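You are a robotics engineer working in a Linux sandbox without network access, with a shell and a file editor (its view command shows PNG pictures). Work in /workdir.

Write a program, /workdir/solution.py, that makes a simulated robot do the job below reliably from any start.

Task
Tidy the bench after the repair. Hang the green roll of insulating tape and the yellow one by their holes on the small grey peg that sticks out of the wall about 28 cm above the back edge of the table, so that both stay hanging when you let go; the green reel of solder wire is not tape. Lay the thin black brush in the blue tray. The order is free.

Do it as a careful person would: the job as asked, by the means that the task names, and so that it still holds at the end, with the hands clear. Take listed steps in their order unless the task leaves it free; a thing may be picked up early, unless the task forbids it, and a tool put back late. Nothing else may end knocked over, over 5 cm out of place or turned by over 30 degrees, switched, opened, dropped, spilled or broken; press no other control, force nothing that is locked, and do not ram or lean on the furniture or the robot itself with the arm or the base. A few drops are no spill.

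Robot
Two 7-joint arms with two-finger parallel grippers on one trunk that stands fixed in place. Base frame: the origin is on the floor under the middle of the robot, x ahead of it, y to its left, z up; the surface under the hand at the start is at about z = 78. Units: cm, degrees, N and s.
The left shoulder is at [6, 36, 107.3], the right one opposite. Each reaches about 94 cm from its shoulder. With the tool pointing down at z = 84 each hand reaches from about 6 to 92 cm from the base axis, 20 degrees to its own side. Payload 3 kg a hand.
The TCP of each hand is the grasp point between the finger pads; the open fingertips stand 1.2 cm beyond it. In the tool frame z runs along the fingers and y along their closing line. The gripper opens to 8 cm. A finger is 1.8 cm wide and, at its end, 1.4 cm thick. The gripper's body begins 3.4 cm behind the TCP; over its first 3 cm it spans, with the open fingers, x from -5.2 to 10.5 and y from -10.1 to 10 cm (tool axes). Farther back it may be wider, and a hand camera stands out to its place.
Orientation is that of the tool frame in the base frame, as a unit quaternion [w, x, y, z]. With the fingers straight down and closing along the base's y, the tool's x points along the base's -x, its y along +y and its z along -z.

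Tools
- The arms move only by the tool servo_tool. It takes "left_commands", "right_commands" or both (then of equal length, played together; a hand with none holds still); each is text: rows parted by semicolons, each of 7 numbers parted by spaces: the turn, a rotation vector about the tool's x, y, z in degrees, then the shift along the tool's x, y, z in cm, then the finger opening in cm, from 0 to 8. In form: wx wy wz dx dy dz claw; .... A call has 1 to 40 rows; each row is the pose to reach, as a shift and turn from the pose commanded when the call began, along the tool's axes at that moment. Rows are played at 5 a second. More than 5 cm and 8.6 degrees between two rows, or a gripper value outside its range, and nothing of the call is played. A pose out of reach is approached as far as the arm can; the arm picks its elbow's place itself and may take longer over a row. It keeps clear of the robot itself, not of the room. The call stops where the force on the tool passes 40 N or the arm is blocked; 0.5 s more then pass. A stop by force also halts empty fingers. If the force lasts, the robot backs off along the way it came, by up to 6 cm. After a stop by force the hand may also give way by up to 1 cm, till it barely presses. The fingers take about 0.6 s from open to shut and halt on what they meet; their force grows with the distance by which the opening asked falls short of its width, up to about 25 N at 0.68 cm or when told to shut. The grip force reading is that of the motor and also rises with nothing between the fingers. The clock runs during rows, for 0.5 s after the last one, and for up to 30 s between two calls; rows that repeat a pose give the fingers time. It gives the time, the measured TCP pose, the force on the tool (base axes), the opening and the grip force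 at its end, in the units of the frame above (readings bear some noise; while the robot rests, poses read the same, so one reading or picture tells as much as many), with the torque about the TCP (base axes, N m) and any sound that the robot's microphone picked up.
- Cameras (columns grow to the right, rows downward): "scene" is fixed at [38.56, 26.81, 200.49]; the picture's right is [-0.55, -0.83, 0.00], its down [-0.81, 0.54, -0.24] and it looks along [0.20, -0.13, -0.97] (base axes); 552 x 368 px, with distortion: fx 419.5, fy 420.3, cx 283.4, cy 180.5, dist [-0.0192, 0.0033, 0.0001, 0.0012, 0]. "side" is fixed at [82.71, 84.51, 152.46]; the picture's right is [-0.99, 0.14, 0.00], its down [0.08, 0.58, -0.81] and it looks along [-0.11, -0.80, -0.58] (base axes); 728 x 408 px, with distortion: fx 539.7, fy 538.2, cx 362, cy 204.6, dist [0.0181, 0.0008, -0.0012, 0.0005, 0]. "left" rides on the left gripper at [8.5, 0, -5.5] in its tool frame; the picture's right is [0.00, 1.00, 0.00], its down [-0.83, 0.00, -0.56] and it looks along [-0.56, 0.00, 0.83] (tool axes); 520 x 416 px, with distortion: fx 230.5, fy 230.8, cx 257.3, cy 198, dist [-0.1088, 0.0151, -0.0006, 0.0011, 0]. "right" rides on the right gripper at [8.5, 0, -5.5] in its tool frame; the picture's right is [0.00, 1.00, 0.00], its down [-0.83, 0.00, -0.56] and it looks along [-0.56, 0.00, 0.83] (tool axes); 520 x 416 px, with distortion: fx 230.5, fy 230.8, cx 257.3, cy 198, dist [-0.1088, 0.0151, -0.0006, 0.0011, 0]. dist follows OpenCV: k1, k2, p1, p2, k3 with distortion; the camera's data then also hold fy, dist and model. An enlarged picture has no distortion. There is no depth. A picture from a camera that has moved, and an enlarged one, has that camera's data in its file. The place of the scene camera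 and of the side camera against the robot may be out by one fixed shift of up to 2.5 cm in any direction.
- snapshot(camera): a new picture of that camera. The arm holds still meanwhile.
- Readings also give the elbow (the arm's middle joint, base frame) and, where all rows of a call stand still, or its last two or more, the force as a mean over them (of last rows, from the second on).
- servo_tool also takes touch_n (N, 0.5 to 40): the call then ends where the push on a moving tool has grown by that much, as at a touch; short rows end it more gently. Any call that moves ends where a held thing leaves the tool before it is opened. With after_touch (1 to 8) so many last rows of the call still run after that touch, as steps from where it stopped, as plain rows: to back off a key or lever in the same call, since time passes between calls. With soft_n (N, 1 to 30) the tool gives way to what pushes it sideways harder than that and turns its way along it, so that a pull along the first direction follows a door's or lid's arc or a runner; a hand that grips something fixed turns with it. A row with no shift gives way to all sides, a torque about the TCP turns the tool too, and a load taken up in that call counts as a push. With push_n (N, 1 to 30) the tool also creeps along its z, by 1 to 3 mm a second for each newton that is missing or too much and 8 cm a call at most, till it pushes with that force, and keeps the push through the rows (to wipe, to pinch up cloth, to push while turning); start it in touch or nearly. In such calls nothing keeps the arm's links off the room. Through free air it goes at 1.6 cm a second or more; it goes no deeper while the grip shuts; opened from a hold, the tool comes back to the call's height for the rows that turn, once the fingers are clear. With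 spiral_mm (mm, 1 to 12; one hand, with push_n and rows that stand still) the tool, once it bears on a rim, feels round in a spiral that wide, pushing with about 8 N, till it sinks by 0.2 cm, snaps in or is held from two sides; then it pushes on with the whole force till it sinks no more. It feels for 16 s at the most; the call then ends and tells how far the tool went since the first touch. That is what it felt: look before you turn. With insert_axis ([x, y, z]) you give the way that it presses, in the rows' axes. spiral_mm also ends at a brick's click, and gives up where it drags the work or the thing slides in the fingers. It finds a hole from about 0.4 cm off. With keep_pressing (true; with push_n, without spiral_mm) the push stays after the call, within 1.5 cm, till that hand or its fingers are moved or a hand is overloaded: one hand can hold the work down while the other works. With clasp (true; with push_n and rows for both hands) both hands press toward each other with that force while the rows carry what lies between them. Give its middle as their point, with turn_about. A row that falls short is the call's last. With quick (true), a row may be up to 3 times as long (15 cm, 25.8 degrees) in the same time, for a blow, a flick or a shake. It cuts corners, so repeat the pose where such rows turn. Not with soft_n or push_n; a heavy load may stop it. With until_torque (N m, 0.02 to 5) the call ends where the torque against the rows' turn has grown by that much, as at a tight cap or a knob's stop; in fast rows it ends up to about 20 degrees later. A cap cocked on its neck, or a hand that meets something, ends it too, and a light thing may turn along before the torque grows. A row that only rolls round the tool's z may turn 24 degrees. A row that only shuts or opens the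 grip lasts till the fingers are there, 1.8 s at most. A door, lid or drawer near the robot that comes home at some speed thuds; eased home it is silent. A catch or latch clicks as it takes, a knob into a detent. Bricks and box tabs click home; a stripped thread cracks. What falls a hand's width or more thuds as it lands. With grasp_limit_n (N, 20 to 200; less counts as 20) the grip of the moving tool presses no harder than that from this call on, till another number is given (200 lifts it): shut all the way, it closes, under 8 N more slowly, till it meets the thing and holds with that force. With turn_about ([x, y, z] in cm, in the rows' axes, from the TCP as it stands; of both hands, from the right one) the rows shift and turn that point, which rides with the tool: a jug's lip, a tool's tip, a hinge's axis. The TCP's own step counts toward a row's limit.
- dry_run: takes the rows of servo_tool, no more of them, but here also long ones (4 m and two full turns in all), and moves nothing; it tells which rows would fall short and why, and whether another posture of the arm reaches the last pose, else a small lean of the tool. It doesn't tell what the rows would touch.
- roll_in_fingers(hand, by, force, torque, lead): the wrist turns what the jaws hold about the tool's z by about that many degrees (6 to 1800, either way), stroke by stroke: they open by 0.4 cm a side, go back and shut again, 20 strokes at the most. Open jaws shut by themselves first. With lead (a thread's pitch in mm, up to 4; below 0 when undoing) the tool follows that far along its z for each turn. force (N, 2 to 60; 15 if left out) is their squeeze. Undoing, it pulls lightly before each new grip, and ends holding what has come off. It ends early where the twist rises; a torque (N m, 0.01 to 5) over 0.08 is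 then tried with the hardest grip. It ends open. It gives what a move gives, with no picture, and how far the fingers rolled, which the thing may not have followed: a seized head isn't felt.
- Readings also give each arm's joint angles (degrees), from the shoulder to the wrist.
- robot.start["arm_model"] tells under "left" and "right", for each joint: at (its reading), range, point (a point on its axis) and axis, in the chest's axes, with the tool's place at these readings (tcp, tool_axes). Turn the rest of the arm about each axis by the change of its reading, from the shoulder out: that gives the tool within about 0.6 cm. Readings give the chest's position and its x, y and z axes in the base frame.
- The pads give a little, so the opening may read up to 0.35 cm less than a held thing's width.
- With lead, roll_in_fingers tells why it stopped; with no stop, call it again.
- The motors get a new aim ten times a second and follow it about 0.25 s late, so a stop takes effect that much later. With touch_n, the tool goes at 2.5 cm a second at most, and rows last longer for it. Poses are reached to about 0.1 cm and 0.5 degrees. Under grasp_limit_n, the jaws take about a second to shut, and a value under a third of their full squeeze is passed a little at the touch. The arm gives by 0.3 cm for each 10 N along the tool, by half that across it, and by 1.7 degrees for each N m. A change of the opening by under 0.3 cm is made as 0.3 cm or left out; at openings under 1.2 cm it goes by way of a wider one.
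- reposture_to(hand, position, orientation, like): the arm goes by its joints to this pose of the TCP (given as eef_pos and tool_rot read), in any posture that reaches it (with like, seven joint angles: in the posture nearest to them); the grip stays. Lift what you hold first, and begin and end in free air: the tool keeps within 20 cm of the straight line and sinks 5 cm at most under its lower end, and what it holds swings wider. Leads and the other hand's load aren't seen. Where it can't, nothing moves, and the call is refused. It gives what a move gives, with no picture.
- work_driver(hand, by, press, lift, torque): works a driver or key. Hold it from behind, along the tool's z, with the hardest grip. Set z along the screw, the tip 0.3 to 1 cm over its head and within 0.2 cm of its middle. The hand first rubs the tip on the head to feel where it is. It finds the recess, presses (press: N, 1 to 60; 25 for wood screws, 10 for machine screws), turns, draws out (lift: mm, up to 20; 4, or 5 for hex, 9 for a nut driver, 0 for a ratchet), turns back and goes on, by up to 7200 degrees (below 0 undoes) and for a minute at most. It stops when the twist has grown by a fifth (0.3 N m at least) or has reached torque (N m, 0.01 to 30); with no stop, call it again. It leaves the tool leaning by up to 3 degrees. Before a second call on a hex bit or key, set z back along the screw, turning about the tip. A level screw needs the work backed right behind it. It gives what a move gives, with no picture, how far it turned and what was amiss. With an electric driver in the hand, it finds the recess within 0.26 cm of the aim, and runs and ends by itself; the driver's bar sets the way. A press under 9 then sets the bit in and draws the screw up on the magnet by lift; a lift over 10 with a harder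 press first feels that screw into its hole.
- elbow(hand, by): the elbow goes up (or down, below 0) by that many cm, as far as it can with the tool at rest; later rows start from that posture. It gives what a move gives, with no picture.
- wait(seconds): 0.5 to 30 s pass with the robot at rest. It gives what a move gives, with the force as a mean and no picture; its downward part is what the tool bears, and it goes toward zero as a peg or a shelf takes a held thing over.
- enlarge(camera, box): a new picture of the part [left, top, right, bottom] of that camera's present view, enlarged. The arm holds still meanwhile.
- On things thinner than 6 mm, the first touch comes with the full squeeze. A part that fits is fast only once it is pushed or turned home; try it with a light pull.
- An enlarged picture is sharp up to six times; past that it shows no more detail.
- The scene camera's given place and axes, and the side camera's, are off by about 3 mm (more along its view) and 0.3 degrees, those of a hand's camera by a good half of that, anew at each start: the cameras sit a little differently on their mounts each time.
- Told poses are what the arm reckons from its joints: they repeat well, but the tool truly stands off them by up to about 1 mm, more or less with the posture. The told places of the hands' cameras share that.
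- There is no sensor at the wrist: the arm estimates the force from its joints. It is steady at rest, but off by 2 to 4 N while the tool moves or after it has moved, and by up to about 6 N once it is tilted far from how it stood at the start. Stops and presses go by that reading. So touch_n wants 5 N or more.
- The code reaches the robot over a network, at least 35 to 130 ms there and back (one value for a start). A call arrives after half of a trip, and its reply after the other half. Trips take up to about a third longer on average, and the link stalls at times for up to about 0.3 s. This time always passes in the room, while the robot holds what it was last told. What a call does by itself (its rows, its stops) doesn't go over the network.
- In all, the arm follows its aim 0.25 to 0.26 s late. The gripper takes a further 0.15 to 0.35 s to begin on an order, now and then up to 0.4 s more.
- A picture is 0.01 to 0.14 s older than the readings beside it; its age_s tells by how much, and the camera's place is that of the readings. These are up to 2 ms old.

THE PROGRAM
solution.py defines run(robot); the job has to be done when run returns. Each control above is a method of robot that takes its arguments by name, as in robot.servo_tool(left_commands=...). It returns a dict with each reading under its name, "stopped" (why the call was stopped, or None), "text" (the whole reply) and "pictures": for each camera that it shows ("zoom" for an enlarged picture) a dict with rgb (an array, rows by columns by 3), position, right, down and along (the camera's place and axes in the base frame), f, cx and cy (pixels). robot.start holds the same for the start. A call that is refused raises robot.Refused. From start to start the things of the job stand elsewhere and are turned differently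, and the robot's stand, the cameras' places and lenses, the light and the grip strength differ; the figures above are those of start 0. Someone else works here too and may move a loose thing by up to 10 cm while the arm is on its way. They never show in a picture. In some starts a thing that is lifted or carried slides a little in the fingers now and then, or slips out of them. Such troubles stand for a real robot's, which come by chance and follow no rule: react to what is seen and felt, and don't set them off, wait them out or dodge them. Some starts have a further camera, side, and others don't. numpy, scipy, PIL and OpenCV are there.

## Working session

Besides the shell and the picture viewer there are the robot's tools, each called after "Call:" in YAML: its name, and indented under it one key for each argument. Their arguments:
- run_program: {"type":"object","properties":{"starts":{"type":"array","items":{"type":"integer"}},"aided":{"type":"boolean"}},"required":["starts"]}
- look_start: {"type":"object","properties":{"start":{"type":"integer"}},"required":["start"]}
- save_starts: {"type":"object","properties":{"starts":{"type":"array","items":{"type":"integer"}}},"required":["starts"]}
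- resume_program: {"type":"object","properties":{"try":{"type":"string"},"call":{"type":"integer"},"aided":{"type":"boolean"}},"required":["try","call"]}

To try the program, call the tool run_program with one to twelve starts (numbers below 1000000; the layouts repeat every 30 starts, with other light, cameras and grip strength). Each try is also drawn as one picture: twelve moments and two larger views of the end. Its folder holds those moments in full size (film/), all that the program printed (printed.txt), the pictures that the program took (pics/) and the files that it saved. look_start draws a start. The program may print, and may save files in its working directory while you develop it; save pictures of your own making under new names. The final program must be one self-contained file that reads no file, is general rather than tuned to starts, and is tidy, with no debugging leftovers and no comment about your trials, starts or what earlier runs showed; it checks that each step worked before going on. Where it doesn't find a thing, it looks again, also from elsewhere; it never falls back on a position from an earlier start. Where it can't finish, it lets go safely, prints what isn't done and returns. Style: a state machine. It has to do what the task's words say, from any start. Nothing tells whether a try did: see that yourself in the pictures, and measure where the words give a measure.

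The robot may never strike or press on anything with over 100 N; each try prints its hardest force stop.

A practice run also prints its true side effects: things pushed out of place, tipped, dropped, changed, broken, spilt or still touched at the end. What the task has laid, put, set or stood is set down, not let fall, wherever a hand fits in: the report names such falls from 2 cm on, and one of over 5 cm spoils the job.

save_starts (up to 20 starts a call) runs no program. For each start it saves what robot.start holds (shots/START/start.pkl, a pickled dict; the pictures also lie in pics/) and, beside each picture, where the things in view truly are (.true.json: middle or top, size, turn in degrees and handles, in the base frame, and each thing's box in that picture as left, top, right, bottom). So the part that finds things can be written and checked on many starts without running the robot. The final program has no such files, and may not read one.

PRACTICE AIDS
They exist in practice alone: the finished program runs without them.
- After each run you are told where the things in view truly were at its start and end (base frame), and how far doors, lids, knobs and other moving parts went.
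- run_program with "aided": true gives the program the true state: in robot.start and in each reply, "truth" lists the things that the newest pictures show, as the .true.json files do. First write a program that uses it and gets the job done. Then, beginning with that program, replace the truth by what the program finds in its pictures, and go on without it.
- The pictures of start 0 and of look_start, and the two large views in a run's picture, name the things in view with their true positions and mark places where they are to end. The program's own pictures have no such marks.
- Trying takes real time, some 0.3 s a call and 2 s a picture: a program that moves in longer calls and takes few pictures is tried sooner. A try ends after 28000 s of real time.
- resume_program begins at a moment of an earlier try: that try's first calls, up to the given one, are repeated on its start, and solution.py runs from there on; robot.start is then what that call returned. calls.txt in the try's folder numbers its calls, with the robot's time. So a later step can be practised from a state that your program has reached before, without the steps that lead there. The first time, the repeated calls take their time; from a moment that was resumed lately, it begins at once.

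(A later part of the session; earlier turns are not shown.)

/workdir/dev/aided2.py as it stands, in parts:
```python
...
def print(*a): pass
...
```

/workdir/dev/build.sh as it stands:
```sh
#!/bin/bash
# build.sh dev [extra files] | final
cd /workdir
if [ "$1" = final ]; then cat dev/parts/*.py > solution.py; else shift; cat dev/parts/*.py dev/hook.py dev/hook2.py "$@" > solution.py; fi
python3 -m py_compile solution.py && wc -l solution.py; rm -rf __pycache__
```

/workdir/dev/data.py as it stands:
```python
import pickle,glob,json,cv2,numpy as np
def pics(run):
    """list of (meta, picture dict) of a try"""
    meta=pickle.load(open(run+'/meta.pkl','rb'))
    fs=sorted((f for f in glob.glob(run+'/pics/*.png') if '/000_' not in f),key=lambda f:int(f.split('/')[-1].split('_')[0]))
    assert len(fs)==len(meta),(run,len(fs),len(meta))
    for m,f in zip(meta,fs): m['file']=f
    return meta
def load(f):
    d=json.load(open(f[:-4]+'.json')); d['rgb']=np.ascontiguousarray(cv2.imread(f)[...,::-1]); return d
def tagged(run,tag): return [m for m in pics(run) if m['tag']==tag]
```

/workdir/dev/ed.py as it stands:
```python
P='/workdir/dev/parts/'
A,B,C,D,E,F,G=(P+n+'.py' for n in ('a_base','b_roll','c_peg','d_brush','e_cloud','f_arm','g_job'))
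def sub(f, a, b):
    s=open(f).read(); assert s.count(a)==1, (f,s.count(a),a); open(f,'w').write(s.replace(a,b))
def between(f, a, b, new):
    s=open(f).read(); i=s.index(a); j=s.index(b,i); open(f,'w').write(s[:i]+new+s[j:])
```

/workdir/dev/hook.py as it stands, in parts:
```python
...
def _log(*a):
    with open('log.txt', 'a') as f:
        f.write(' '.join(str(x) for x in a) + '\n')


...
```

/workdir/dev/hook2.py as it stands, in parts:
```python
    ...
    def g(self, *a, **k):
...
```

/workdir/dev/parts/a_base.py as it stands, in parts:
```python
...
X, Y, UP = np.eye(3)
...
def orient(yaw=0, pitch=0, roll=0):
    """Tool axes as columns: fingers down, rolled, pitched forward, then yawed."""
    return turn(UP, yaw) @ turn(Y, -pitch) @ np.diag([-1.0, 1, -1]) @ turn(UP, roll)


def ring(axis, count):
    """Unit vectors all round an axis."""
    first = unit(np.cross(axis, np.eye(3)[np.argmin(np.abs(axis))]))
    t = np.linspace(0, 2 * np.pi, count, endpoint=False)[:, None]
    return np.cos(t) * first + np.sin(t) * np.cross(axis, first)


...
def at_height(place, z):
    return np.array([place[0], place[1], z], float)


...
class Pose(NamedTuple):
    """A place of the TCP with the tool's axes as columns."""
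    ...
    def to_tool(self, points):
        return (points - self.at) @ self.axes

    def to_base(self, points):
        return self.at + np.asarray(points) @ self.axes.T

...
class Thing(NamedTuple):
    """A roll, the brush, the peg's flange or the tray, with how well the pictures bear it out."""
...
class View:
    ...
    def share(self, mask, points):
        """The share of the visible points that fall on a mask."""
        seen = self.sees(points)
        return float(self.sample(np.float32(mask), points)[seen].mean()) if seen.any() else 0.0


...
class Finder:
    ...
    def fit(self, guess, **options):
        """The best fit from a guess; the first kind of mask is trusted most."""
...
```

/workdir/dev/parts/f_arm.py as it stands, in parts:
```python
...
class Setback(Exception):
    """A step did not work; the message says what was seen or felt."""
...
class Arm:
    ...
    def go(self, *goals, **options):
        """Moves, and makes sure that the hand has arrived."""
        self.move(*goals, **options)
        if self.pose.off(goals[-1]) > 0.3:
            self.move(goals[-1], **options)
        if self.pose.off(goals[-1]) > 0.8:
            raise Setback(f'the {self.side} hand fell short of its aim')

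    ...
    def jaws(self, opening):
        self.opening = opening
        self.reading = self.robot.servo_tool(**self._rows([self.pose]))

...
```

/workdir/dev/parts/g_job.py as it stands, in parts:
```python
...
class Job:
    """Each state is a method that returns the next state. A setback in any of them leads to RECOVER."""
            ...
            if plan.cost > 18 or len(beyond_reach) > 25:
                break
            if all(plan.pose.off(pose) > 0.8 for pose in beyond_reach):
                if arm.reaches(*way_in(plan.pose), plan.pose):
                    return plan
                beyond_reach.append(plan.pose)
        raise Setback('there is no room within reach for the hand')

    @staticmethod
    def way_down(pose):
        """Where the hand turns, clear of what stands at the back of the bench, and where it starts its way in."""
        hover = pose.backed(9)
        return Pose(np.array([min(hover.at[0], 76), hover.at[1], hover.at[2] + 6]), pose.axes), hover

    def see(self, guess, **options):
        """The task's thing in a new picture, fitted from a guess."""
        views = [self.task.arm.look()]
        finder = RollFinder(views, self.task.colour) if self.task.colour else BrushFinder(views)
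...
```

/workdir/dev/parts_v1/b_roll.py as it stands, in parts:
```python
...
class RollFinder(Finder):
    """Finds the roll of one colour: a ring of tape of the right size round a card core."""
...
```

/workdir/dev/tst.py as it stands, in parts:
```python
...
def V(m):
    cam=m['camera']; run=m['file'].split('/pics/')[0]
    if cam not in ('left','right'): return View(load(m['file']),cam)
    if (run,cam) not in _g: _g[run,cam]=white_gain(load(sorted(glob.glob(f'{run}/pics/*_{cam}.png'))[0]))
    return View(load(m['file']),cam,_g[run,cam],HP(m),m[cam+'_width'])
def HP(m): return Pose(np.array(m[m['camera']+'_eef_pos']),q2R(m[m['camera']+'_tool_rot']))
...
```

View /workdir/view/m.png

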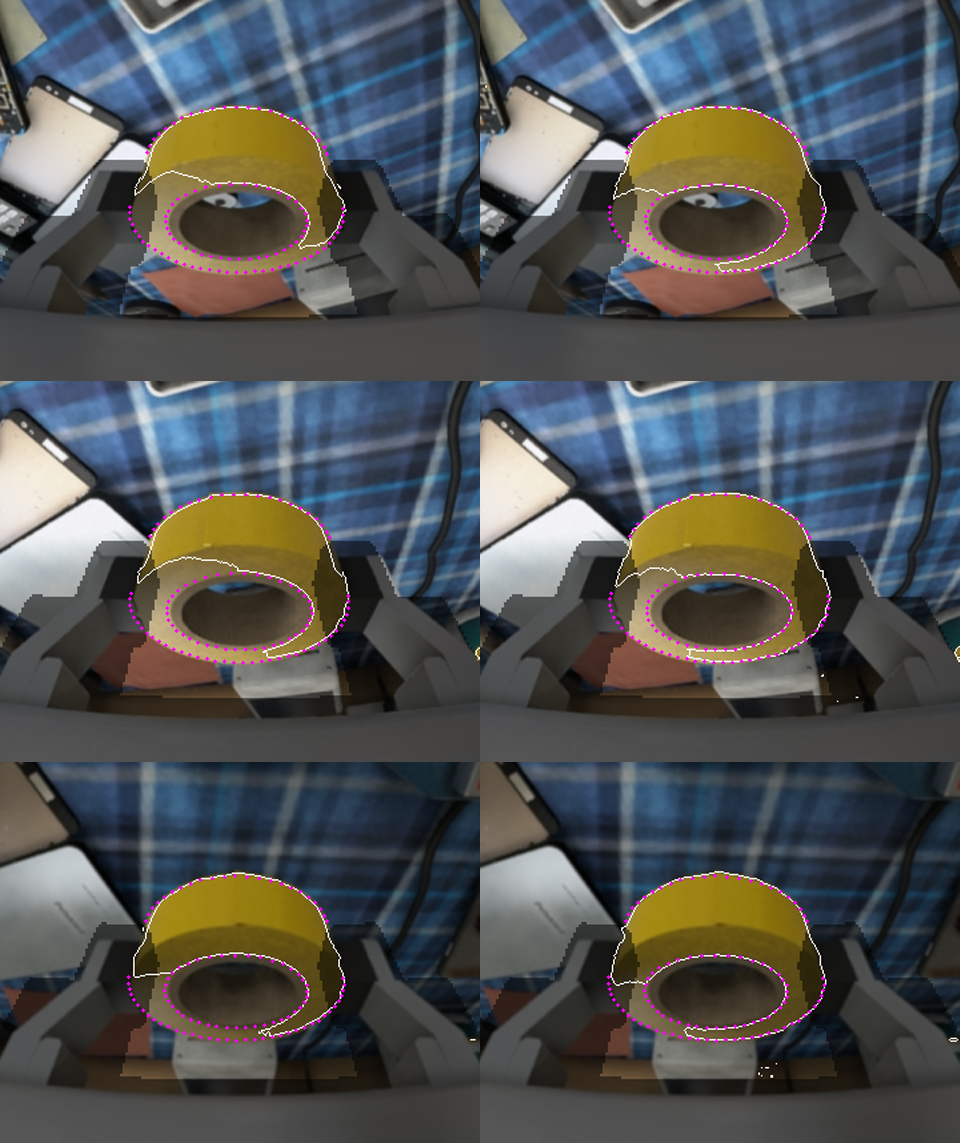

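```bash
cd /workdir; cat > dev/t10.py <<'E'
exec(open('/workdir/dev/tst.py').read())
class New(RollFinder):
    def masks(self, view):
        red, green, blue = np.moveaxis(view.rgb, -1, 0)
        depth = (np.minimum(red, green) - blue) / (np.minimum(red, green) + 6) * (green < 1.15 * red)
        strict = (depth > 0.46) & (green > 0.7 * red)
        bright = green > (np.median(green[strict]) if strict.any() else 255)
        return strict, (depth > np.where(bright, 0.18, 0.34)) & (green > 0.75 * red)
res={}
for run in sorted(glob.glob('/workdir/runs/008_*')+glob.glob('/workdir/runs/01[012]_*')):
    for m in pics(run):
        if m['tag'] not in('grip_roll','carry_roll','hang_roll') or m['camera']!='left': continue
        v=V(m); h=HP(m); g=Thing(h.to_base([0,0,0.5]),h.axes[:,2]); kind=m['tag']
        if m['left_width']>7 and h.at[2]>86: g=Thing(h.to_base([0,0,9.5]),UP); kind='hover'
        F=RollFinder([v],'yellow')
        if v.share(F.masks(v)[1],g.centre+2.6*ring(g.axis,30))<0.3: continue
        a=F.fit(g); b=New([v],'yellow').fit(g)
        res.setdefault(kind,[]).append((a.score,b.score,np.linalg.norm(a.centre-b.centre)))
for k,r in res.items():
    r=np.array(r); print(k,len(r),'old',np.sort(r[:,0])[:8],'new',np.sort(r[:,1])[:8],'worse',np.sort(r[:,1]-r[:,0])[:4],'maxshift',r[:,2].max().round(2))
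E
python3 dev/t10.py
```

```text
hover 51 old [0.27 0.3  0.31 0.31 0.32 0.91 0.92 0.92] new [0.27 0.3  0.31 0.31 0.32 0.91 0.92 0.92] worse [0. 0. 0. 0.] maxshift 0.0
grip_roll 82 old [0.54 0.56 0.58 0.6  0.62 0.64 0.65 0.67] new [0.6  0.6  0.64 0.65 0.79 0.83 0.85 0.85] worse [-0.17 -0.   -0.   -0.  ] maxshift 0.29
carry_roll 33 old [0.34 0.76 0.82 0.82 0.83 0.84 0.89 0.9 ] new [0.34 0.65 0.81 0.87 0.91 0.91 0.91 0.93] worse [-0.28 -0.   -0.   -0.  ] maxshift 0.21
hang_roll 32 old [0.64 0.66 0.67 0.67 0.7  0.77 0.77 0.8 ] new [0.66 0.66 0.66 0.7  0.78 0.81 0.81 0.82] worse [-0.01 -0.01 -0.01 -0.  ] maxshift 0.28
```

```bash
cd /workdir; python3 - <<'E'
exec(open('dev/ed.py').read())
between(B,"    def masks(self, view):","    @staticmethod\n    def outline",'''    def masks(self, view):
        """A strict mask of the tape's colour, and looser ones for where its gloss pales it."""
        red, green, blue = np.moveaxis(view.rgb, -1, 0)
        if self.colour == 'green':
            depth = (green - np.maximum(red, blue)) / (green + 6)
            return depth > 0.14, depth > 0.06
        depth = (np.minimum(red, green) - blue) / (np.minimum(red, green) + 6) * (green < 1.15 * red)
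        strict, hue = (depth > 0.46) & (green > 0.7 * red), green > 0.75 * red
        glare = green > (np.median(green[strict]) if strict.any() else 255)
        return strict, hue & (depth > 0.34), hue & (depth > np.where(glare, 0.18, 0.34))

''')
s=open('dev/t10.py').read()
s=s[:s.index('class New')]+s[s.index('res={}'):]
s=s.replace("b=New([v],'yellow').fit(g)","b=a\n        if a.score<0.66: print(run[-11:],kind,m['n'],round(a.score,2),h.to_tool(a.centre),a.axis@h.axes,[(t['centre'],t.get('tilt')) for t in TR(m,'insulating tape')][-1:])")
open('dev/t10.py','w').write(s)
E
python3 dev/t10.py
```

```text
008_start15 carry_roll 82 0.34 [-1.43 -0.76  2.27] [0.3  0.23 0.93] [([94.8, 24.8, 108.1], 70)]
008_start15 hover 110 0.31 [-0.1  -0.1  10.18] [ 0.13  0.03 -0.99] [([80.5, 25.5, 81.1], 90)]
008_start15 grip_roll 112 0.65 [-0.01 -0.09  0.92] [-0.54  0.    0.84] [([80.5, 25.5, 81.1], 90)]
008_start15 hover 141 0.32 [-0.18 -0.07 10.28] [ 0.1   0.02 -0.99] [([80.3, 23.9, 81.1], 90)]
008_start15 hover 171 0.27 [-0.05 -0.07 10.13] [ 0.11  0.01 -0.99] [([80.0, 22.2, 81.1], 90)]
008_start15 grip_roll 173 0.6 [-0.06  0.05  1.06] [-0.52  0.01  0.85] [([80.0, 22.2, 81.1], 90)]
008_start15 hover 201 0.3 [-0.   -0.12  9.88] [ 0.05  0.01 -1.  ] [([80.1, 22.6, 81.1], 90)]
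008_start15 hover 232 0.31 [-0.09  0.03 10.22] [ 0.15  0.04 -0.99] [([79.3, 20.6, 81.1], 90)]
008_start15 grip_roll 234 0.64 [-0.07 -0.05  0.93] [-0.55  0.03  0.84] [([79.3, 20.6, 81.1], 90)]
hover 51 old [0.27 0.3  0.31 0.31 0.32 0.91 0.92 0.92] new [0.27 0.3  0.31 0.31 0.32 0.91 0.92 0.92] worse [0. 0. 0. 0.] maxshift 0.0
grip_roll 82 old [0.6  0.64 0.65 0.77 0.79 0.83 0.85 0.85] new [0.6  0.64 0.65 0.77 0.79 0.83 0.85 0.85] worse [0. 0. 0. 0.] maxshift 0.0
carry_roll 33 old [0.34 0.82 0.87 0.89 0.9  0.9  0.91 0.91] new [0.34 0.82 0.87 0.89 0.9  0.9  0.91 0.91] worse [0. 0. 0. 0.] maxshift 0.0
hang_roll 32 old [0.66 0.67 0.67 0.7  0.78 0.81 0.81 0.83] new [0.66 0.67 0.67 0.7  0.78 0.81 0.81 0.83] worse [0. 0. 0. 0.] maxshift 0.0
```

```bash
cd /workdir; cat > dev/inj_brush.py <<'E'

# dev only: skip the rolls, drop the brush once on its way
_job_init = Job.__init__
def _init(self, robot):
    _job_init(self, robot)
    self.tasks[0].done = self.tasks[1].done = True
    self.dropped = False
Job.__init__ = _init
_lay = Job.lay_brush
def _lay_drop(self):
    if self.dropped:
        return _lay(self)
    self.dropped = True
    arm = self.task.arm; start = arm.pose; arm.trail.clear()
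    k = int(abs(self.task.thing.centre[0]) // 2) % 6
    dx, dy, yaw = [(0, 13, 0), (3, 12, 40), (0, -4, 30), (2, 4, 80), (-1, 15.5, 90), (5, 9, 10)][k]
    _log('INJECT', k, dx, dy, yaw)
    arm.go(Pose(at_height(start.at, 85), start.axes))
    arm.go(Pose(at_height(self.tray.centre + [dx, dy, 0], 85), orient(yaw)))
    arm.jaws(3.0)
    raise Setback('the held thing left the tool')
Job.lay_brush = _lay_drop
E
bash dev/build.sh dev dev/inj_brush.py
python3 -c "
for s,x in ((12,24.2),(7,26.4),(8,28.6),(10,30.3),(9,32.8),(16,35.2)): print(s,int(x//2)%6)"
```

```text
1472 solution.py
12 0
7 1
8 2
10 3
9 4
16 5
```

Call:
run_program:
  starts: [42,37,38,10,9,16]
  aided: true

```text
start 42: the program ran to its end; ended at 735 s after 745 calls; force stops 0; side effects: anti-static brush was let fall 4 cm into its place; picture: runs/013_start42/film.png
truly, at the start (base frame, cm): insulating tape middle [74.5, 16.5, 78.9], turned -90.0 degrees; tape peg top [101.0, 25.0, 106.5], turned -90.0 degrees; insulating tape middle [66.5, 16.0, 78.9], turned -90.0 degrees; anti-static brush middle [24.2, 3.2, 78.7], turned 117.0 degrees; parts tray top [32.0, -37.0, 78.3], turned 0.0 degrees; heating plate dial middle [48.6, 27.3, 81.1], turned to 0.0 degrees (shut 0.0, open 270.0); heating plate middle [56.0, 33.5, 81.5], turned -90.0 degrees; yellow and red screwdriver middle [58.8, -9.3, 80.8], turned -75.0 degrees
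truly, at the end (base frame, cm): insulating tape middle [74.5, 16.5, 78.9], turned -90.0 degrees; tape peg top [101.0, 25.0, 106.5], turned -90.0 degrees; insulating tape middle [66.5, 16.0, 78.9], turned -90.0 degrees; anti-static brush middle [31.5, -25.8, 79.0], turned 1.0 degrees; parts tray top [32.0, -37.0, 78.3], turned 0.0 degrees; ultrasonic bath lid middle [57.6, 65.0, 90.1], turned to -0.0 degrees (shut 0.0, open 105.0); heating plate middle [56.0, 33.5, 81.5], turned -90.0 degrees; charger start key middle [47.3, -46.3, 79.7], slid to -0.0 (shut 0.0, open 0.2); battery charger middle [53.5, -43.5, 79.9], turned -90.0 degrees; heating plate dial middle [48.6, 27.3, 81.1], turned to 0.0 degrees (shut 0.0, open 270.0); spare phone battery middle [50.0, -34.4, 78.2], turned -88.0 degrees; soldering iron middle [62.5, -58.3, 82.4], turned 90.0 degrees; green circuit board middle [49.5, 50.5, 78.1], turned -10.0 degrees; soldering iron lead middle [59.1, -51.7, 80.1]; ultrasonic bath start key middle [52.0, 60.2, 81.5], slid to -0.0 (shut 0.0, open 0.2); polishing sponge middle [33.0, 45.0, 78.9]
truly, parts that move: heating plate dial turns from 0 (shut) to 270 (open) degrees: 0 at the start, 0 to 0 on the way, 0 at the end; ultrasonic bath lid turns from 0 (shut) to 105 (open) degrees: -0 at the start, -0 to -0 on the way, -0 at the end; ultrasonic bath start key slides from 0 (shut) to 2 (open) mm: -0 at the start, -0 to -0 on the way, -0 at the end; cell tester slider slides from 0 (shut) to 4 (open) mm: -0 at the start, -0 to -0 on the way, -0 at the end; press crank turns from 0 (shut) to 1440 (open) degrees: 0 at the start, 0 to 0 on the way, 0 at the end; charger start key slides from 0 (shut) to 2 (open) mm: -0 at the start, -0 to -0 on the way, -0 at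 the end; remote last key slides from 0 (shut) to 1 (open) mm: -0 at the start, -0 to -0 on the way, -0 at the end; remote number nine key slides from 0 (shut) to 1 (open) mm: -0 at the start, -0 to -0 on the way, -0 at the end
Setback with the brush: the held thing left the tool.
Setback with the brush: it is not seen to lie where it did.
Setback with the brush: the hand met something on its way down.
Setback with the brush: the fingers did not close on it as they should.
Setback with the brush: there is no room within reach for the hand.
Setback with the brush: there is no room within reach for the hand.
Setback with the brush: there is no room within reach for the hand.
Setback with the brush: there is no room within reach for the hand.
Setback with the brush: there is no room within reach for the hand.
Setback with the brush: there is no room within reach for the hand.
Setback with the brush: there is no room within reach for the hand.
Setback with the brush: there is no room within reach for the hand.
Setback with the brush: there is no room within reach for the hand.
Setback with the brush: there is no room within reach for the hand.
Setback with the brush: there is no room within reach for the hand.
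Setback with the brush: there is no room within reach for the hand.
Setback with the brush: there is no room within reach for the hand.
Setback with the brush: there is no room within reach for the hand.
Setback with the brush: there is no room within reach for the hand.
Setback with the brush: there is no room within reach for the hand.
Not done: the brush is not put away (there is no room within reach for the hand).

start 37: the program ran to its end; ended at 255 s after 225 calls; force stops 0; side effects: none; picture: runs/013_start37/film.png
truly, at the start (base frame, cm): insulating tape middle [74.6, 17.4, 78.9], turned -82.0 degrees; tape peg top [101.0, 25.0, 106.5], turned -90.0 degrees; insulating tape middle [66.5, 16.0, 78.9], turned -90.0 degrees; anti-static brush middle [26.4, 12.1, 78.7], turned -178.0 degrees; parts tray top [32.0, -37.0, 78.3], turned 0.0 degrees; yellow and red screwdriver middle [58.8, -9.3, 80.8], turned -75.0 degrees; remote guide key middle [66.1, -9.8, 79.7], slid to -0.0 (shut 0.0, open 0.1); remote up arrow key middle [63.7, -10.3, 79.7], slid to -0.0 (shut 0.0, open 0.1); remote play key middle [64.2, -11.9, 79.7], slid to -0.0 (shut 0.0, open 0.1); remote ok key middle [62.6, -10.4, 79.7], slid to -0.0 (shut 0.0, open 0.1); remote menu key middle [63.8, -8.4, 79.7], slid to -0.0 (shut 0.0, open 0.1); remote right arrow key middle [62.8, -11.4, 79.7], slid to -0.0 (shut 0.0, open 0.1); remote left arrow key middle [62.5, -9.3, 79.7], slid to -0.0 (shut 0.0, open 0.1); remote down arrow key middle [61.6, -10.5, 79.7], slid to -0.0 (shut 0.0, open 0.1); remote exit key middle [61.5, -12.2, 79.7], slid to -0.0 (shut 0.0, open 0.1); remote back key middle [61.1, -8.7, 79.7], slid to -0.0 (shut 0.0, open 0.1)
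truly, at the end (base frame, cm): insulating tape middle [74.6, 17.4, 78.9], turned -82.0 degrees; tape peg top [101.0, 25.0, 106.5], turned -90.0 degrees; insulating tape middle [66.5, 16.0, 78.9], turned -90.0 degrees; anti-static brush middle [37.5, -35.4, 79.1], turned -91.0 degrees; parts tray top [32.4, -36.6, 78.3], turned 0.0 degrees; ultrasonic bath lid middle [57.6, 65.0, 90.1], turned to -0.0 degrees (shut 0.0, open 105.0); heating plate middle [56.0, 33.5, 81.5], turned -90.0 degrees; charger start key middle [47.3, -46.3, 79.7], slid to -0.0 (shut 0.0, open 0.2); battery charger middle [53.5, -43.5, 79.9], turned -90.0 degrees; heating plate dial middle [48.6, 27.3, 81.1], turned to 0.0 degrees (shut 0.0, open 270.0); spare phone battery middle [50.0, -34.4, 78.2], turned -88.0 degrees; green circuit board middle [49.5, 50.5, 78.1], turned -10.0 degrees; ultrasonic bath start key middle [52.0, 60.2, 81.5], slid to -0.0 (shut 0.0, open 0.2); soldering iron middle [62.4, -58.5, 82.1], turned 90.0 degrees; polishing sponge middle [33.0, 45.0, 78.9]; soldering iron lead middle [58.8, -52.6, 78.8]
truly, parts that move: remote guide key slides from 0 (shut) to 1 (open) mm: -0 at the start, -0 to -0 on the way, -0 at the end; remote up arrow key slides from 0 (shut) to 1 (open) mm: -0 at the start, -0 to -0 on the way, -0 at the end; remote play key slides from 0 (shut) to 1 (open) mm: -0 at the start, -0 to -0 on the way, -0 at the end; remote ok key slides from 0 (shut) to 1 (open) mm: -0 at the start, -0 to -0 on the way, -0 at the end; remote menu key slides from 0 (shut) to 1 (open) mm: -0 at the start, -0 to -0 on the way, -0 at the end; remote right arrow key slides from 0 (shut) to 1 (open) mm: -0 at the start, -0 to -0 on the way, -0 at the end; remote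 left arrow key slides from 0 (shut) to 1 (open) mm: -0 at the start, -0 to -0 on the way, -0 at the end; remote down arrow key slides from 0 (shut) to 1 (open) mm: -0 at the start, -0 to -0 on the way, -0 at the end
Setback with the brush: the held thing left the tool.
Setback with the brush: the hand met something on its way down.
Setback with the brush: the hand met something on its way down.
Setback with the brush: the hand met something on its way down.
Setback with the brush: the hand met something on its way down.

start 38: the program ran to its end; ended at 107 s after 88 calls; force stops 0; side effects: none; picture: runs/013_start38/film.png
truly, at the start (base frame, cm): insulating tape middle [74.5, 16.5, 78.9], turned -90.0 degrees; tape peg top [101.0, 25.0, 106.5], turned -90.0 degrees; insulating tape middle [66.5, 16.0, 78.9], turned -90.0 degrees; anti-static brush middle [28.6, 0.9, 78.7], turned 140.0 degrees; parts tray top [32.0, -37.0, 78.3], turned 0.0 degrees; heating plate middle [56.0, 33.5, 81.5], turned -90.0 degrees; heating plate dial middle [48.6, 27.3, 81.1], turned to 0.0 degrees (shut 0.0, open 270.0); cell tester slider middle [52.3, 19.3, 80.7], slid to -0.0 (shut 0.0, open 0.4); spray bottle trigger middle [92.5, 40.6, 100.5], turned to -0.0 degrees (shut 0.0, open 20.0); press crank middle [81.5, 49.9, 90.2], turned to 0.0 degrees (shut 0.0, open 1440.0); triple-a cell middle [57.8, 16.5, 78.9], turned -90.0 degrees; triple-a cell middle [59.5, 16.5, 78.9], turned -90.0 degrees; triple-a cell middle [61.2, 16.5, 78.9], turned -90.0 degrees; cell dish middle [59.5, 16.5, 78.7], turned -90.0 degrees; cell tester middle [50.5, 16.5, 79.4], turned -90.0 degrees; ultrasonic bath lid middle [57.6, 65.0, 90.1], turned to -0.0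 degrees (shut 0.0, open 105.0)
truly, at the end (base frame, cm): insulating tape middle [74.5, 16.5, 78.9], turned -90.0 degrees; tape peg top [101.0, 25.0, 106.5], turned -90.0 degrees; insulating tape middle [66.5, 16.0, 78.9], turned -90.0 degrees; anti-static brush middle [37.1, -38.8, 79.1], turned -90.0 degrees; parts tray top [32.0, -37.0, 78.3], turned 0.0 degrees; ultrasonic bath lid middle [57.6, 65.0, 90.1], turned to -0.0 degrees (shut 0.0, open 105.0); heating plate middle [56.0, 33.5, 81.5], turned -90.0 degrees; charger start key middle [47.3, -46.3, 79.7], slid to -0.0 (shut 0.0, open 0.2); battery charger middle [53.5, -43.5, 79.9], turned -90.0 degrees; heating plate dial middle [48.6, 27.3, 81.1], turned to 0.0 degrees (shut 0.0, open 270.0); spare phone battery middle [50.0, -34.4, 78.2], turned -88.0 degrees; green circuit board middle [49.5, 50.5, 78.1], turned -10.0 degrees; ultrasonic bath start key middle [52.0, 60.2, 81.5], slid to -0.0 (shut 0.0, open 0.2); soldering iron middle [62.4, -58.5, 82.1], turned 90.0 degrees; polishing sponge middle [33.0, 45.0, 78.9]; soldering iron lead middle [58.8, -52.6, 78.8]
truly, parts that move: heating plate dial turns from 0 (shut) to 270 (open) degrees: 0 at the start, 0 to 0 on the way, 0 at the end; cell tester slider slides from 0 (shut) to 4 (open) mm: -0 at the start, -0 to -0 on the way, -0 at the end; spray bottle trigger turns from 0 (shut) to 20 (open) degrees: -0 at the start, -0 to -0 on the way, -0 at the end; press crank turns from 0 (shut) to 1440 (open) degrees: 0 at the start, 0 to 0 on the way, 0 at the end; ultrasonic bath lid turns from 0 (shut) to 105 (open) degrees: -0 at the start, -0 to -0 on the way, -0 at the end; ultrasonic bath start key slides from 0 (shut) to 2 (open) mm: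 -0 at the start, -0 to -0 on the way, -0 at the end; charger start key slides from 0 (shut) to 2 (open) mm: -0 at the start, -0 to -0 on the way, -0 at the end; remote last key slides from 0 (shut) to 1 (open) mm: -0 at the start, -0 to -0 on the way, -0 at the end
Setback with the brush: the held thing left the tool.

start 10: the program ran to its end; ended at 253 s after 246 calls; force stops 0; side effects: none; picture: runs/013_start10/film.png
truly, at the start (base frame, cm): insulating tape middle [74.2, 19.7, 78.9], turned 89.0 degrees; tape peg top [101.0, 25.0, 106.5], turned -90.0 degrees; insulating tape middle [66.5, 16.0, 78.9], turned -90.0 degrees; anti-static brush middle [30.3, -2.9, 78.7], turned -41.0 degrees; parts tray top [32.0, -37.0, 78.3], turned 0.0 degrees; yellow and red screwdriver middle [58.8, -9.3, 80.8], turned -75.0 degrees; remote number zero key middle [52.5, -11.4, 79.7], slid to -0.0 (shut 0.0, open 0.1); remote number eight key middle [53.6, -11.2, 79.7], slid to -0.0 (shut 0.0, open 0.1); remote list key middle [52.3, -9.8, 79.7], slid to -0.0 (shut 0.0, open 0.1); remote last key middle [52.7, -13.0, 79.7], slid to -0.0 (shut 0.0, open 0.1); remote number seven key middle [53.4, -9.7, 79.7], slid to -0.0 (shut 0.0, open 0.1); remote number nine key middle [53.8, -12.8, 79.7], slid to -0.0 (shut 0.0, open 0.1); remote number five key middle [54.7, -11.1, 79.7], slid to -0.0 (shut 0.0, open 0.1); remote number four key middle [54.6, -9.5, 79.7], slid to -0.0 (shut 0.0, open 0.1); remote number six key middle [54.9, -12.7, 79.7], slid to -0.0 (shut 0.0, open 0.1); remote number two key middle [55.9, -11.0, 79.7], slid to -0.0 (shut 0.0, open 0.1)
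truly, at the end (base frame, cm): insulating tape middle [74.2, 19.7, 78.9], turned 89.0 degrees; tape peg top [101.0, 25.0, 106.5], turned -90.0 degrees; insulating tape middle [66.5, 16.0, 78.9], turned -90.0 degrees; anti-static brush middle [36.2, -34.8, 79.0], turned 88.0 degrees; parts tray top [31.4, -37.0, 78.3], turned 0.0 degrees; ultrasonic bath lid middle [57.6, 65.0, 90.1], turned to -0.0 degrees (shut 0.0, open 105.0); heating plate middle [56.0, 33.5, 81.5], turned -90.0 degrees; charger start key middle [47.3, -46.3, 79.7], slid to -0.0 (shut 0.0, open 0.2); battery charger middle [53.5, -43.5, 79.9], turned -90.0 degrees; heating plate dial middle [48.6, 27.3, 81.1], turned to 0.0 degrees (shut 0.0, open 270.0); spare phone battery middle [50.0, -34.4, 78.2], turned -88.0 degrees; green circuit board middle [49.5, 50.5, 78.1], turned -10.0 degrees; ultrasonic bath start key middle [52.0, 60.2, 81.5], slid to -0.0 (shut 0.0, open 0.2); soldering iron middle [62.4, -58.5, 82.1], turned 90.0 degrees; polishing sponge middle [33.0, 45.0, 78.9]; soldering iron lead middle [58.8, -52.6, 78.8]
truly, parts that move: remote number zero key slides from 0 (shut) to 1 (open) mm: -0 at the start, -0 to -0 on the way, -0 at the end; remote number eight key slides from 0 (shut) to 1 (open) mm: -0 at the start, -0 to -0 on the way, -0 at the end; remote list key slides from 0 (shut) to 1 (open) mm: -0 at the start, -0 to -0 on the way, -0 at the end; remote last key slides from 0 (shut) to 1 (open) mm: -0 at the start, -0 to -0 on the way, -0 at the end; remote number seven key slides from 0 (shut) to 1 (open) mm: -0 at the start, -0 to -0 on the way, -0 at the end; remote number nine key slides from 0 (shut) to 1 (open) mm: -0 at the start, -0 to -0 on the way, -0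 at the end; remote number five key slides from 0 (shut) to 1 (open) mm: -0 at the start, -0 to -0 on the way, -0 at the end; remote number four key slides from 0 (shut) to 1 (open) mm: -0 at the start, -0 to -0 on the way, -0 at the end
Setback with the brush: it is not seen to lie where it did.
Setback with the brush: the held thing left the tool.
Setback with the brush: it is not seen lying in the tray.

start 9: the program ran to its end; ended at 99 s after 84 calls; force stops 0; side effects: none; picture: runs/013_start9/film.png
truly, at the start (base frame, cm): insulating tape middle [74.5, 21.5, 78.9], turned -90.0 degrees; tape peg top [101.0, 30.0, 106.5], turned -90.0 degrees; insulating tape middle [66.5, 21.0, 78.9], turned -90.0 degrees; anti-static brush middle [32.8, 7.1, 78.7], turned -23.0 degrees; parts tray top [32.0, -32.0, 78.3], turned 0.0 degrees; heating plate middle [56.0, 38.5, 81.5], turned -90.0 degrees; yellow and red screwdriver middle [58.8, -4.3, 80.8], turned -75.0 degrees; heating plate dial middle [48.6, 32.3, 81.1], turned to 0.0 degrees (shut 0.0, open 270.0); cell tester slider middle [52.3, 24.4, 80.7], slid to -0.0 (shut 0.0, open 0.4); remote channel down key middle [58.5, -7.2, 79.7], slid to -0.0 (shut 0.0, open 0.1); remote text key middle [57.3, -7.4, 79.7], slid to -0.0 (shut 0.0, open 0.1); remote number three key middle [56.0, -7.6, 79.7], slid to -0.0 (shut 0.0, open 0.1); remote number six key middle [54.9, -7.7, 79.7], slid to -0.0 (shut 0.0, open 0.1); remote exit key middle [61.5, -7.2, 79.7], slid to -0.0 (shut 0.0, open 0.1); remote mute key middle [57.1, -5.8, 79.7], slid to -0.0 (shut 0.0, open 0.1); remote number two key middle [55.9, -6.0, 79.7], slid to -0.0 (shut 0.0, open 0.1)
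truly, at the end (base frame, cm): insulating tape middle [74.5, 21.5, 78.9], turned -90.0 degrees; tape peg top [101.0, 30.0, 106.5], turned -90.0 degrees; insulating tape middle [66.5, 21.0, 78.9], turned -90.0 degrees; anti-static brush middle [36.8, -31.1, 79.1], turned 90.0 degrees; parts tray top [32.0, -32.0, 78.3], turned 0.0 degrees; heating plate middle [56.0, 38.5, 81.5], turned -90.0 degrees; heating plate dial middle [48.6, 32.3, 81.1], turned to 0.0 degrees (shut 0.0, open 270.0); charger start key middle [47.3, -41.3, 79.7], slid to -0.0 (shut 0.0, open 0.2); battery charger middle [53.5, -38.5, 79.9], turned -90.0 degrees; soldering iron middle [62.4, -53.5, 82.1], turned 90.0 degrees; soldering iron lead middle [58.8, -47.6, 78.8]; ultrasonic bath lid middle [57.6, 70.0, 90.1], turned to -0.0 degrees (shut 0.0, open 105.0); cell tester slider middle [52.3, 24.4, 80.7], slid to -0.0 (shut 0.0, open 0.4); spare phone battery middle [50.0, -29.4, 78.2], turned -88.0 degrees; green circuit board middle [49.5, 55.5, 78.1], turned -10.0 degrees; spare phone battery middle [32.0, -37.0, 78.6], turned 2.0 degrees
truly, parts that move: heating plate dial turns from 0 (shut) to 270 (open) degrees: 0 at the start, 0 to 0 on the way, 0 at the end; cell tester slider slides from 0 (shut) to 4 (open) mm: -0 at the start, -0 to -0 on the way, -0 at the end; remote channel down key slides from 0 (shut) to 1 (open) mm: -0 at the start, -0 to -0 on the way, -0 at the end; remote text key slides from 0 (shut) to 1 (open) mm: -0 at the start, -0 to -0 on the way, -0 at the end; remote number three key slides from 0 (shut) to 1 (open) mm: -0 at the start, -0 to -0 on the way, -0 at the end; remote number six key slides from 0 (shut) to 1 (open) mm: -0 at the start, -0 to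 -0 on the way, -0 at the end; remote exit key slides from 0 (shut) to 1 (open) mm: -0 at the start, -0 to -0 on the way, -0 at the end; remote mute key slides from 0 (shut) to 1 (open) mm: -0 at the start, -0 to -0 on the way, -0 at the end
Setback with the brush: the held thing left the tool.

start 16: the program ran to its end; ended at 660 s after 634 calls; force stops 0; side effects: anti-static brush was let fall 3 cm into its place; picture: runs/013_start16/film.png
truly, at the start (base frame, cm): insulating tape middle [74.5, 16.5, 78.9], turned -90.0 degrees; tape peg top [101.0, 25.0, 106.5], turned -90.0 degrees; insulating tape middle [66.5, 16.0, 78.9], turned -90.0 degrees; anti-static brush middle [35.2, 0.8, 78.7], turned -133.0 degrees; parts tray top [32.0, -37.0, 78.3], turned 0.0 degrees; heating plate middle [56.0, 33.5, 81.5], turned -90.0 degrees; spray bottle trigger middle [92.5, 40.7, 100.5], turned to -0.0 degrees (shut 0.0, open 20.0); heating plate dial middle [48.6, 27.3, 81.1], turned to 0.0 degrees (shut 0.0, open 270.0); glue spreader middle [56.8, -26.1, 78.6], turned -88.0 degrees; yellow and red screwdriver middle [58.8, -9.3, 80.8], turned -75.0 degrees; brown leather phone sleeve middle [66.6, -24.5, 78.2], turned -102.0 degrees; press crank middle [81.5, 49.9, 90.2], turned to 0.0 degrees (shut 0.0, open 1440.0); cell tester slider middle [52.3, 19.4, 80.7], slid to -0.0 (shut 0.0, open 0.4); remote exit key middle [61.5, -12.2, 79.7], slid to -0.0 (shut 0.0, open 0.1); remote play key middle [64.2, -11.8, 79.7], slid to -0.0 (shut 0.0, open 0.1); screen glue pot middle [66.5, -35.5, 78.6], turned -90.0 degrees
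truly, at the end (base frame, cm): insulating tape middle [74.5, 16.5, 78.9], turned -90.0 degrees; tape peg top [101.0, 25.0, 106.5], turned -90.0 degrees; insulating tape middle [66.5, 16.0, 78.9], turned -90.0 degrees; anti-static brush middle [37.9, -26.1, 80.9], turned -172.0 degrees; parts tray top [32.2, -37.0, 78.3], turned 0.0 degrees; ultrasonic bath lid middle [57.6, 65.0, 90.1], turned to -0.0 degrees (shut 0.0, open 105.0); heating plate middle [56.0, 33.5, 81.5], turned -90.0 degrees; charger start key middle [47.3, -46.3, 79.7], slid to -0.0 (shut 0.0, open 0.2); battery charger middle [53.5, -43.5, 79.9], turned -90.0 degrees; heating plate dial middle [48.6, 27.3, 81.1], turned to 0.0 degrees (shut 0.0, open 270.0); spare phone battery middle [50.0, -34.4, 78.2], turned -88.0 degrees; green circuit board middle [49.5, 50.5, 78.1], turned -10.0 degrees; ultrasonic bath start key middle [52.0, 60.2, 81.5], slid to -0.0 (shut 0.0, open 0.2); soldering iron middle [62.4, -58.5, 82.1], turned 90.0 degrees; soldering iron lead middle [58.8, -52.6, 78.8]; polishing sponge middle [33.0, 45.0, 78.9]
truly, parts that move: spray bottle trigger turns from 0 (shut) to 20 (open) degrees: -0 at the start, -0 to -0 on the way, -0 at the end; heating plate dial turns from 0 (shut) to 270 (open) degrees: 0 at the start, 0 to 0 on the way, 0 at the end; press crank turns from 0 (shut) to 1440 (open) degrees: 0 at the start, 0 to 0 on the way, 0 at the end; cell tester slider slides from 0 (shut) to 4 (open) mm: -0 at the start, -0 to -0 on the way, -0 at the end; remote exit key slides from 0 (shut) to 1 (open) mm: -0 at the start, -0 to -0 on the way, -0 at the end; remote play key slides from 0 (shut) to 1 (open) mm: -0 at the start, -0 to -0 on the way, -0 at the end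; ultrasonic bath lid turns from 0 (shut) to 105 (open) degrees: -0 at the start, -0 to -0 on the way, -0 at the end; ultrasonic bath start key slides from 0 (shut) to 2 (open) mm: -0 at the start, -0 to -0 on the way, -0 at the end
Setback with the brush: the held thing left the tool.
Setback with the brush: the hand met something on its way down.
Setback with the brush: the hand met something on its way down.
Setback with the brush: it is not seen to lie where it did.
Setback with the brush: the hand met something on its way down.
Setback with the brush: the hand met something on its way down.
Setback with the brush: it is not seen to lie where it did.
Setback with the brush: the hand met something on its way down.
Setback with the brush: the hand met something on its way down.
Setback with the brush: it is not seen to lie where it did.
Setback with the brush: the hand met something on its way down.
Setback with the brush: there is no room within reach for the hand.
Setback with the brush: there is no room within reach for the hand.
Setback with the brush: there is no room within reach for the hand.
Setback with the brush: there is no room within reach for the hand.
Setback with the brush: there is no room within reach for the hand.
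Setback with the brush: there is no room within reach for the hand.
Setback with the brush: there is no room within reach for the hand.
Setback with the brush: there is no room within reach for the hand.
Setback with the brush: there is no room within reach for the hand.
Not done: the brush is not put away (there is no room within reach for the hand).
```

```bash
cd /workdir; for s in 42 16 37 10; do echo == $s; sed -n '/INJECT/,$p' runs/013_start$s/log.txt | grep -E "INJECT|found|plan|see |SETBACK|stopped|tray \[|truth.*anti" | awk '/truth/{t=$0;next} /found/{print t} {print}' | sed -E 's/ \[(-?[0-9]+, ){6}-?[0-9]+\]//; s/ +/ /g; s/stopped in row.*/STOP/' | head -$([ $s = 10 ] && echo 16 || echo 26) | cut -c1-110; done
```

```text
== 42
INJECT 0 0 13 0
!! SETBACK LAY_BRUSH the held thing left the tool
 tray [ 31.85 -37.35 81.5 ] [1. 0. 0.] 0.85
 truth anti[31.5, -25.8, 79.0]/1/90
 found [ 56.04 -56.62 79.55] [ 0.94 -0.08 0.34] 0.52
 plan [ 52.56 -56.33 79.65] yaw -5 z [ 0.34 -0.03 -0.94] 3.6 cost 9.62
 see [ 57.43 -56.19 79.58] [ 0.94 -0.02 0.34] 0.24 tool [-4.51 0.55 10.81]
 #140 servo r 139.7 [52.57, -55.85, 80.63] w 3.6 F [-1.3, 1.1, 4.5] STOP
 see [ 56.54 -55.93 79.21] [0.94 0.04 0.34] 0.09 tool [-3.24 0.24 2.69]
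!! SETBACK GRIP_BRUSH it is not seen to lie where it did
 tray [ 32. -37.35 81.5 ] [1. 0. 0.] 0.86
 truth anti[31.5, -25.8, 79.0]/1/90
 found [ 57.43 -56.31 78.8 ] [ 1. -0.02 0. ] 0.52
 plan [ 53.93 -56.25 79.8 ] yaw -1 z [ 0. -0. -1.] 3.6 cost 15.66
 see [ 56.91 -56.28 78.81] [ 1. -0.02 0. ] 0.27 tool [-2.97 0.09 9.9 ]
 #180 servo r 177.8 [53.78, -56.2, 82.88] w 3.64 F [-1.9, -0.5, 3.4] STOP
 see [ 56.63 -56.16 78.8 ] [ 1. -0.01 0. ] 0.31 tool [-2.85 0.08 4.08]
!! SETBACK GRIP_BRUSH the hand met something on its way down
 tray [ 31.85 -37.35 81.5 ] [1. 0. 0.] 0.85
 truth anti[31.5, -25.8, 79.0]/1/90
 found [ 65.02 -57.09 81.95] [-0.99 0.02 -0.12] 0.55
 plan [ 66.38 -57.12 83.13] yaw -1 z [ 0.12 -0. -0.99] 3.6 cost 1.86
 see [ 64.94 -56.66 82. ] [-0.99 -0.08 -0.12] 0.26 tool [1.6 0.48 9.97]
 see [ 64.76 -56.45 81.99] [-0.99 -0.02 -0.12] 0.13 tool [1.82 0.19 1.05]
!! SETBACK GRIP_BRUSH the fingers did not close on it as they should
 tray [ 31.85 -37.2 81.5 ] [1. 0. 0.] 0.87
== 16
INJECT 5 5 9 10
!! SETBACK LAY_BRUSH the held thing left the tool
 tray [ 32. -36.8 81.5] [1. 0. 0.] 0.8
 truth anti[37.6, -26.1, 80.9]/-172/14
 found [ 37.62 -25.9 80.93] [-0.96 -0.14 -0.23] 0.99
 plan [ 37. -25.99 81.4 ] yaw 8 z [ 0.23 0.03 -0.97] 3.6 cost 1.14
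 see [ 37.83 -25.91 80.91] [-0.96 -0.13 -0.23] 0.75 tool [-0.68 -0.04 9.71]
 #73 servo r 81.2 [36.58, -26.02, 83.4] w 3.61 F [-1.6, 1.2, 1.9] STOP
 see [ 37.84 -25.9 80.97] [-0.96 -0.14 -0.23] 0.39 tool [-0.68 -0.07 2.65]
!! SETBACK GRIP_BRUSH the hand met something on its way down
 tray [ 32.15 -36.8 81.5 ] [1. 0. 0.] 0.79
 truth anti[37.7, -26.1, 80.9]/-172/14
 found [ 37.7 -25.92 80.89] [-0.97 -0.13 -0.22] 0.99
 plan [ 37.09 -26. 81.36] yaw 8 z [ 0.22 0.03 -0.97] 3.6 cost 4.07
 see [ 37.87 -25.92 80.87] [-0.97 -0.13 -0.22] 0.77 tool [-0.74 -0.04 9.74]
 #107 servo r 117.7 [36.62, -26.16, 83.38] w 3.58 F [-1.1, -0.4, 1.4] STOP
 see [ 37.85 -25.88 80.92] [-0.96 -0.14 -0.22] 0.4 tool [-0.67 0.1 2.68]
!! SETBACK GRIP_BRUSH the hand met something on its way down
 tray [ 32.15 -36.8 81.5 ] [1. 0. 0.] 0.8
 truth anti[37.7, -26.1, 80.9]/-172/14
 found [ 37.69 -25.92 80.84] [-0.97 -0.13 -0.21] 0.99
 plan [ 40.95 -25.48 82.18] yaw 8 z [ 0.21 0.03 -0.98] 3.6 cost 5.04
 see [ 38.28 -25.83 80.86] [-0.97 -0.13 -0.21] 0.89 tool [ 2.92 -0.07 9.7 ]
 #141 servo r 156.7 [40.93, -25.49, 83.1] w 3.64 F [-2.1, -0.8, 0.5] STOP
 see [ 37.82 -25.9 80.8 ] [-0.97 -0.13 -0.21] 0.35 tool [3.56 0.02 1.57]
!! SETBACK GRIP_BRUSH it is not seen to lie where it did
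== 37
INJECT 1 3 12 40
!! SETBACK LAY_BRUSH the held thing left the tool
 tray [ 32. -37.2 81.5] [1. 0. 0.] 0.79
 truth anti[35.8, -26.7, 80.7]/-162/11
 found [ 35.87 -26.89 80.83] [-0.94 -0.3 -0.19] 0.97
 plan [ 39.04 -25.88 82.07] yaw 18 z [ 0.18 0.06 -0.98] 3.6 cost 3.59
 see [ 35.76 -26.77 80.82] [-0.94 -0.3 -0.19] 0.61 tool [3.56 0.28 9.57]
 #71 servo r 84.1 [38.88, -25.65, 83.33] w 3.6 F [-0.5, -3.3, 9.0] STOP
 see [ 35.87 -26.44 80.89] [-0.94 -0.29 -0.19] 0.53 tool [3.5 0.16 1.82]
!! SETBACK GRIP_BRUSH the hand met something on its way down
 tray [ 32.4 -36.8 81.5] [1. 0. 0.] 0.8
 truth anti[36.2, -26.4, 80.7]/-163/11 part[32.3, -36.7, 78.3]/0/None part[32.3, -36.7, 80.0]/0/0
 found [ 36.24 -26.56 80.89] [-0.94 -0.3 -0.19] 0.98
 plan [ 35.67 -26.74 81.38] yaw 18 z [ 0.18 0.06 -0.98] 3.6 cost 1.21
 see [ 36.18 -26.44 80.88] [-0.94 -0.29 -0.19] 0.77 tool [-0.37 0.04 9.76]
 #105 servo r 121.0 [35.16, -26.79, 83.33] w 3.63 F [-0.6, -2.0, 4.6] STOP
 see [ 36.22 -26.37 80.92] [-0.94 -0.29 -0.19] 0.94 tool [-0.68 0.08 2.58]
!! SETBACK GRIP_BRUSH the hand met something on its way down
 tray [ 32.4 -36.8 81.5] [1. 0. 0.] 0.81
 truth anti[36.2, -26.4, 80.7]/-163/11 part[32.3, -36.7, 78.3]/0/None part[32.3, -36.7, 80.0]/0/0
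 found [ 36.21 -26.56 80.87] [-0.94 -0.3 -0.18] 0.95
 plan [ 35.64 -26.74 81.37] yaw 18 z [ 0.17 0.05 -0.98] 3.6 cost 4.41
 see [ 36.2 -26.45 80.85] [-0.94 -0.29 -0.18] 0.79 tool [-0.5 0.13 9.63]
 #141 servo r 160.2 [35.19, -26.76, 83.32] w 3.63 F [0.5, 0.0, 4.3] STOP
 see [ 36.18 -26.37 80.89] [-0.94 -0.3 -0.18] 0.94 tool [-0.6 0.04 2.59]
!! SETBACK GRIP_BRUSH the hand met something on its way down
== 10
INJECT 3 2 4 80
!! SETBACK LAY_BRUSH the held thing left the tool
 tray [ 32. -36.9 81.5] [ 1. -0.017 0. ] 0.76
 truth anti[31.5, -32.3, 79.4]/81/90
 found [ 31.9 -32.5 78.8] [0.12 0.99 0. ] 0.61
 plan [ 31.71 -33.99 79.4 ] yaw 83 z [ 0. 0. -1.] 3.6 cost 1.86
 see [ 31.87 -32.14 78.82] [0.11 0.99 0. ] 0.51 tool [-1.86 0.18 9.57]
 #111 servo r 131.8 [31.61, -33.81, 79.63] w 3.65 F [-0.3, -0.3, 1.1] STOP
 see [ 31.84 -32.46 78.83] [0.12 0.99 0. ] 0.61 tool [-1.36 -0.06 0.81]
 see [ 31.69 -32.17 83.7 ] [0.09 0.99 0.05] 0.56 tool [-1.64 0.19 0.79]
 plan [ 36.81 -36.18 79.65] yaw 89 z [ 0. 0. -1.] 1.9 cost 0.41
!! SETBACK CHECK_BRUSH it is not seen lying in the tray
 tray [ 31.35 -37.05 81.5 ] [1. 0. 0.] 0.75
 truth anti[36.2, -34.8, 79.0]/88/90 part[31.4, -37.0, 78.3]/0/None part[31.4, -37.0, 80.0]/0/0
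 found [ 36.37 -34.78 78.8 ] [0.03 1. 0. ] 0.51
```

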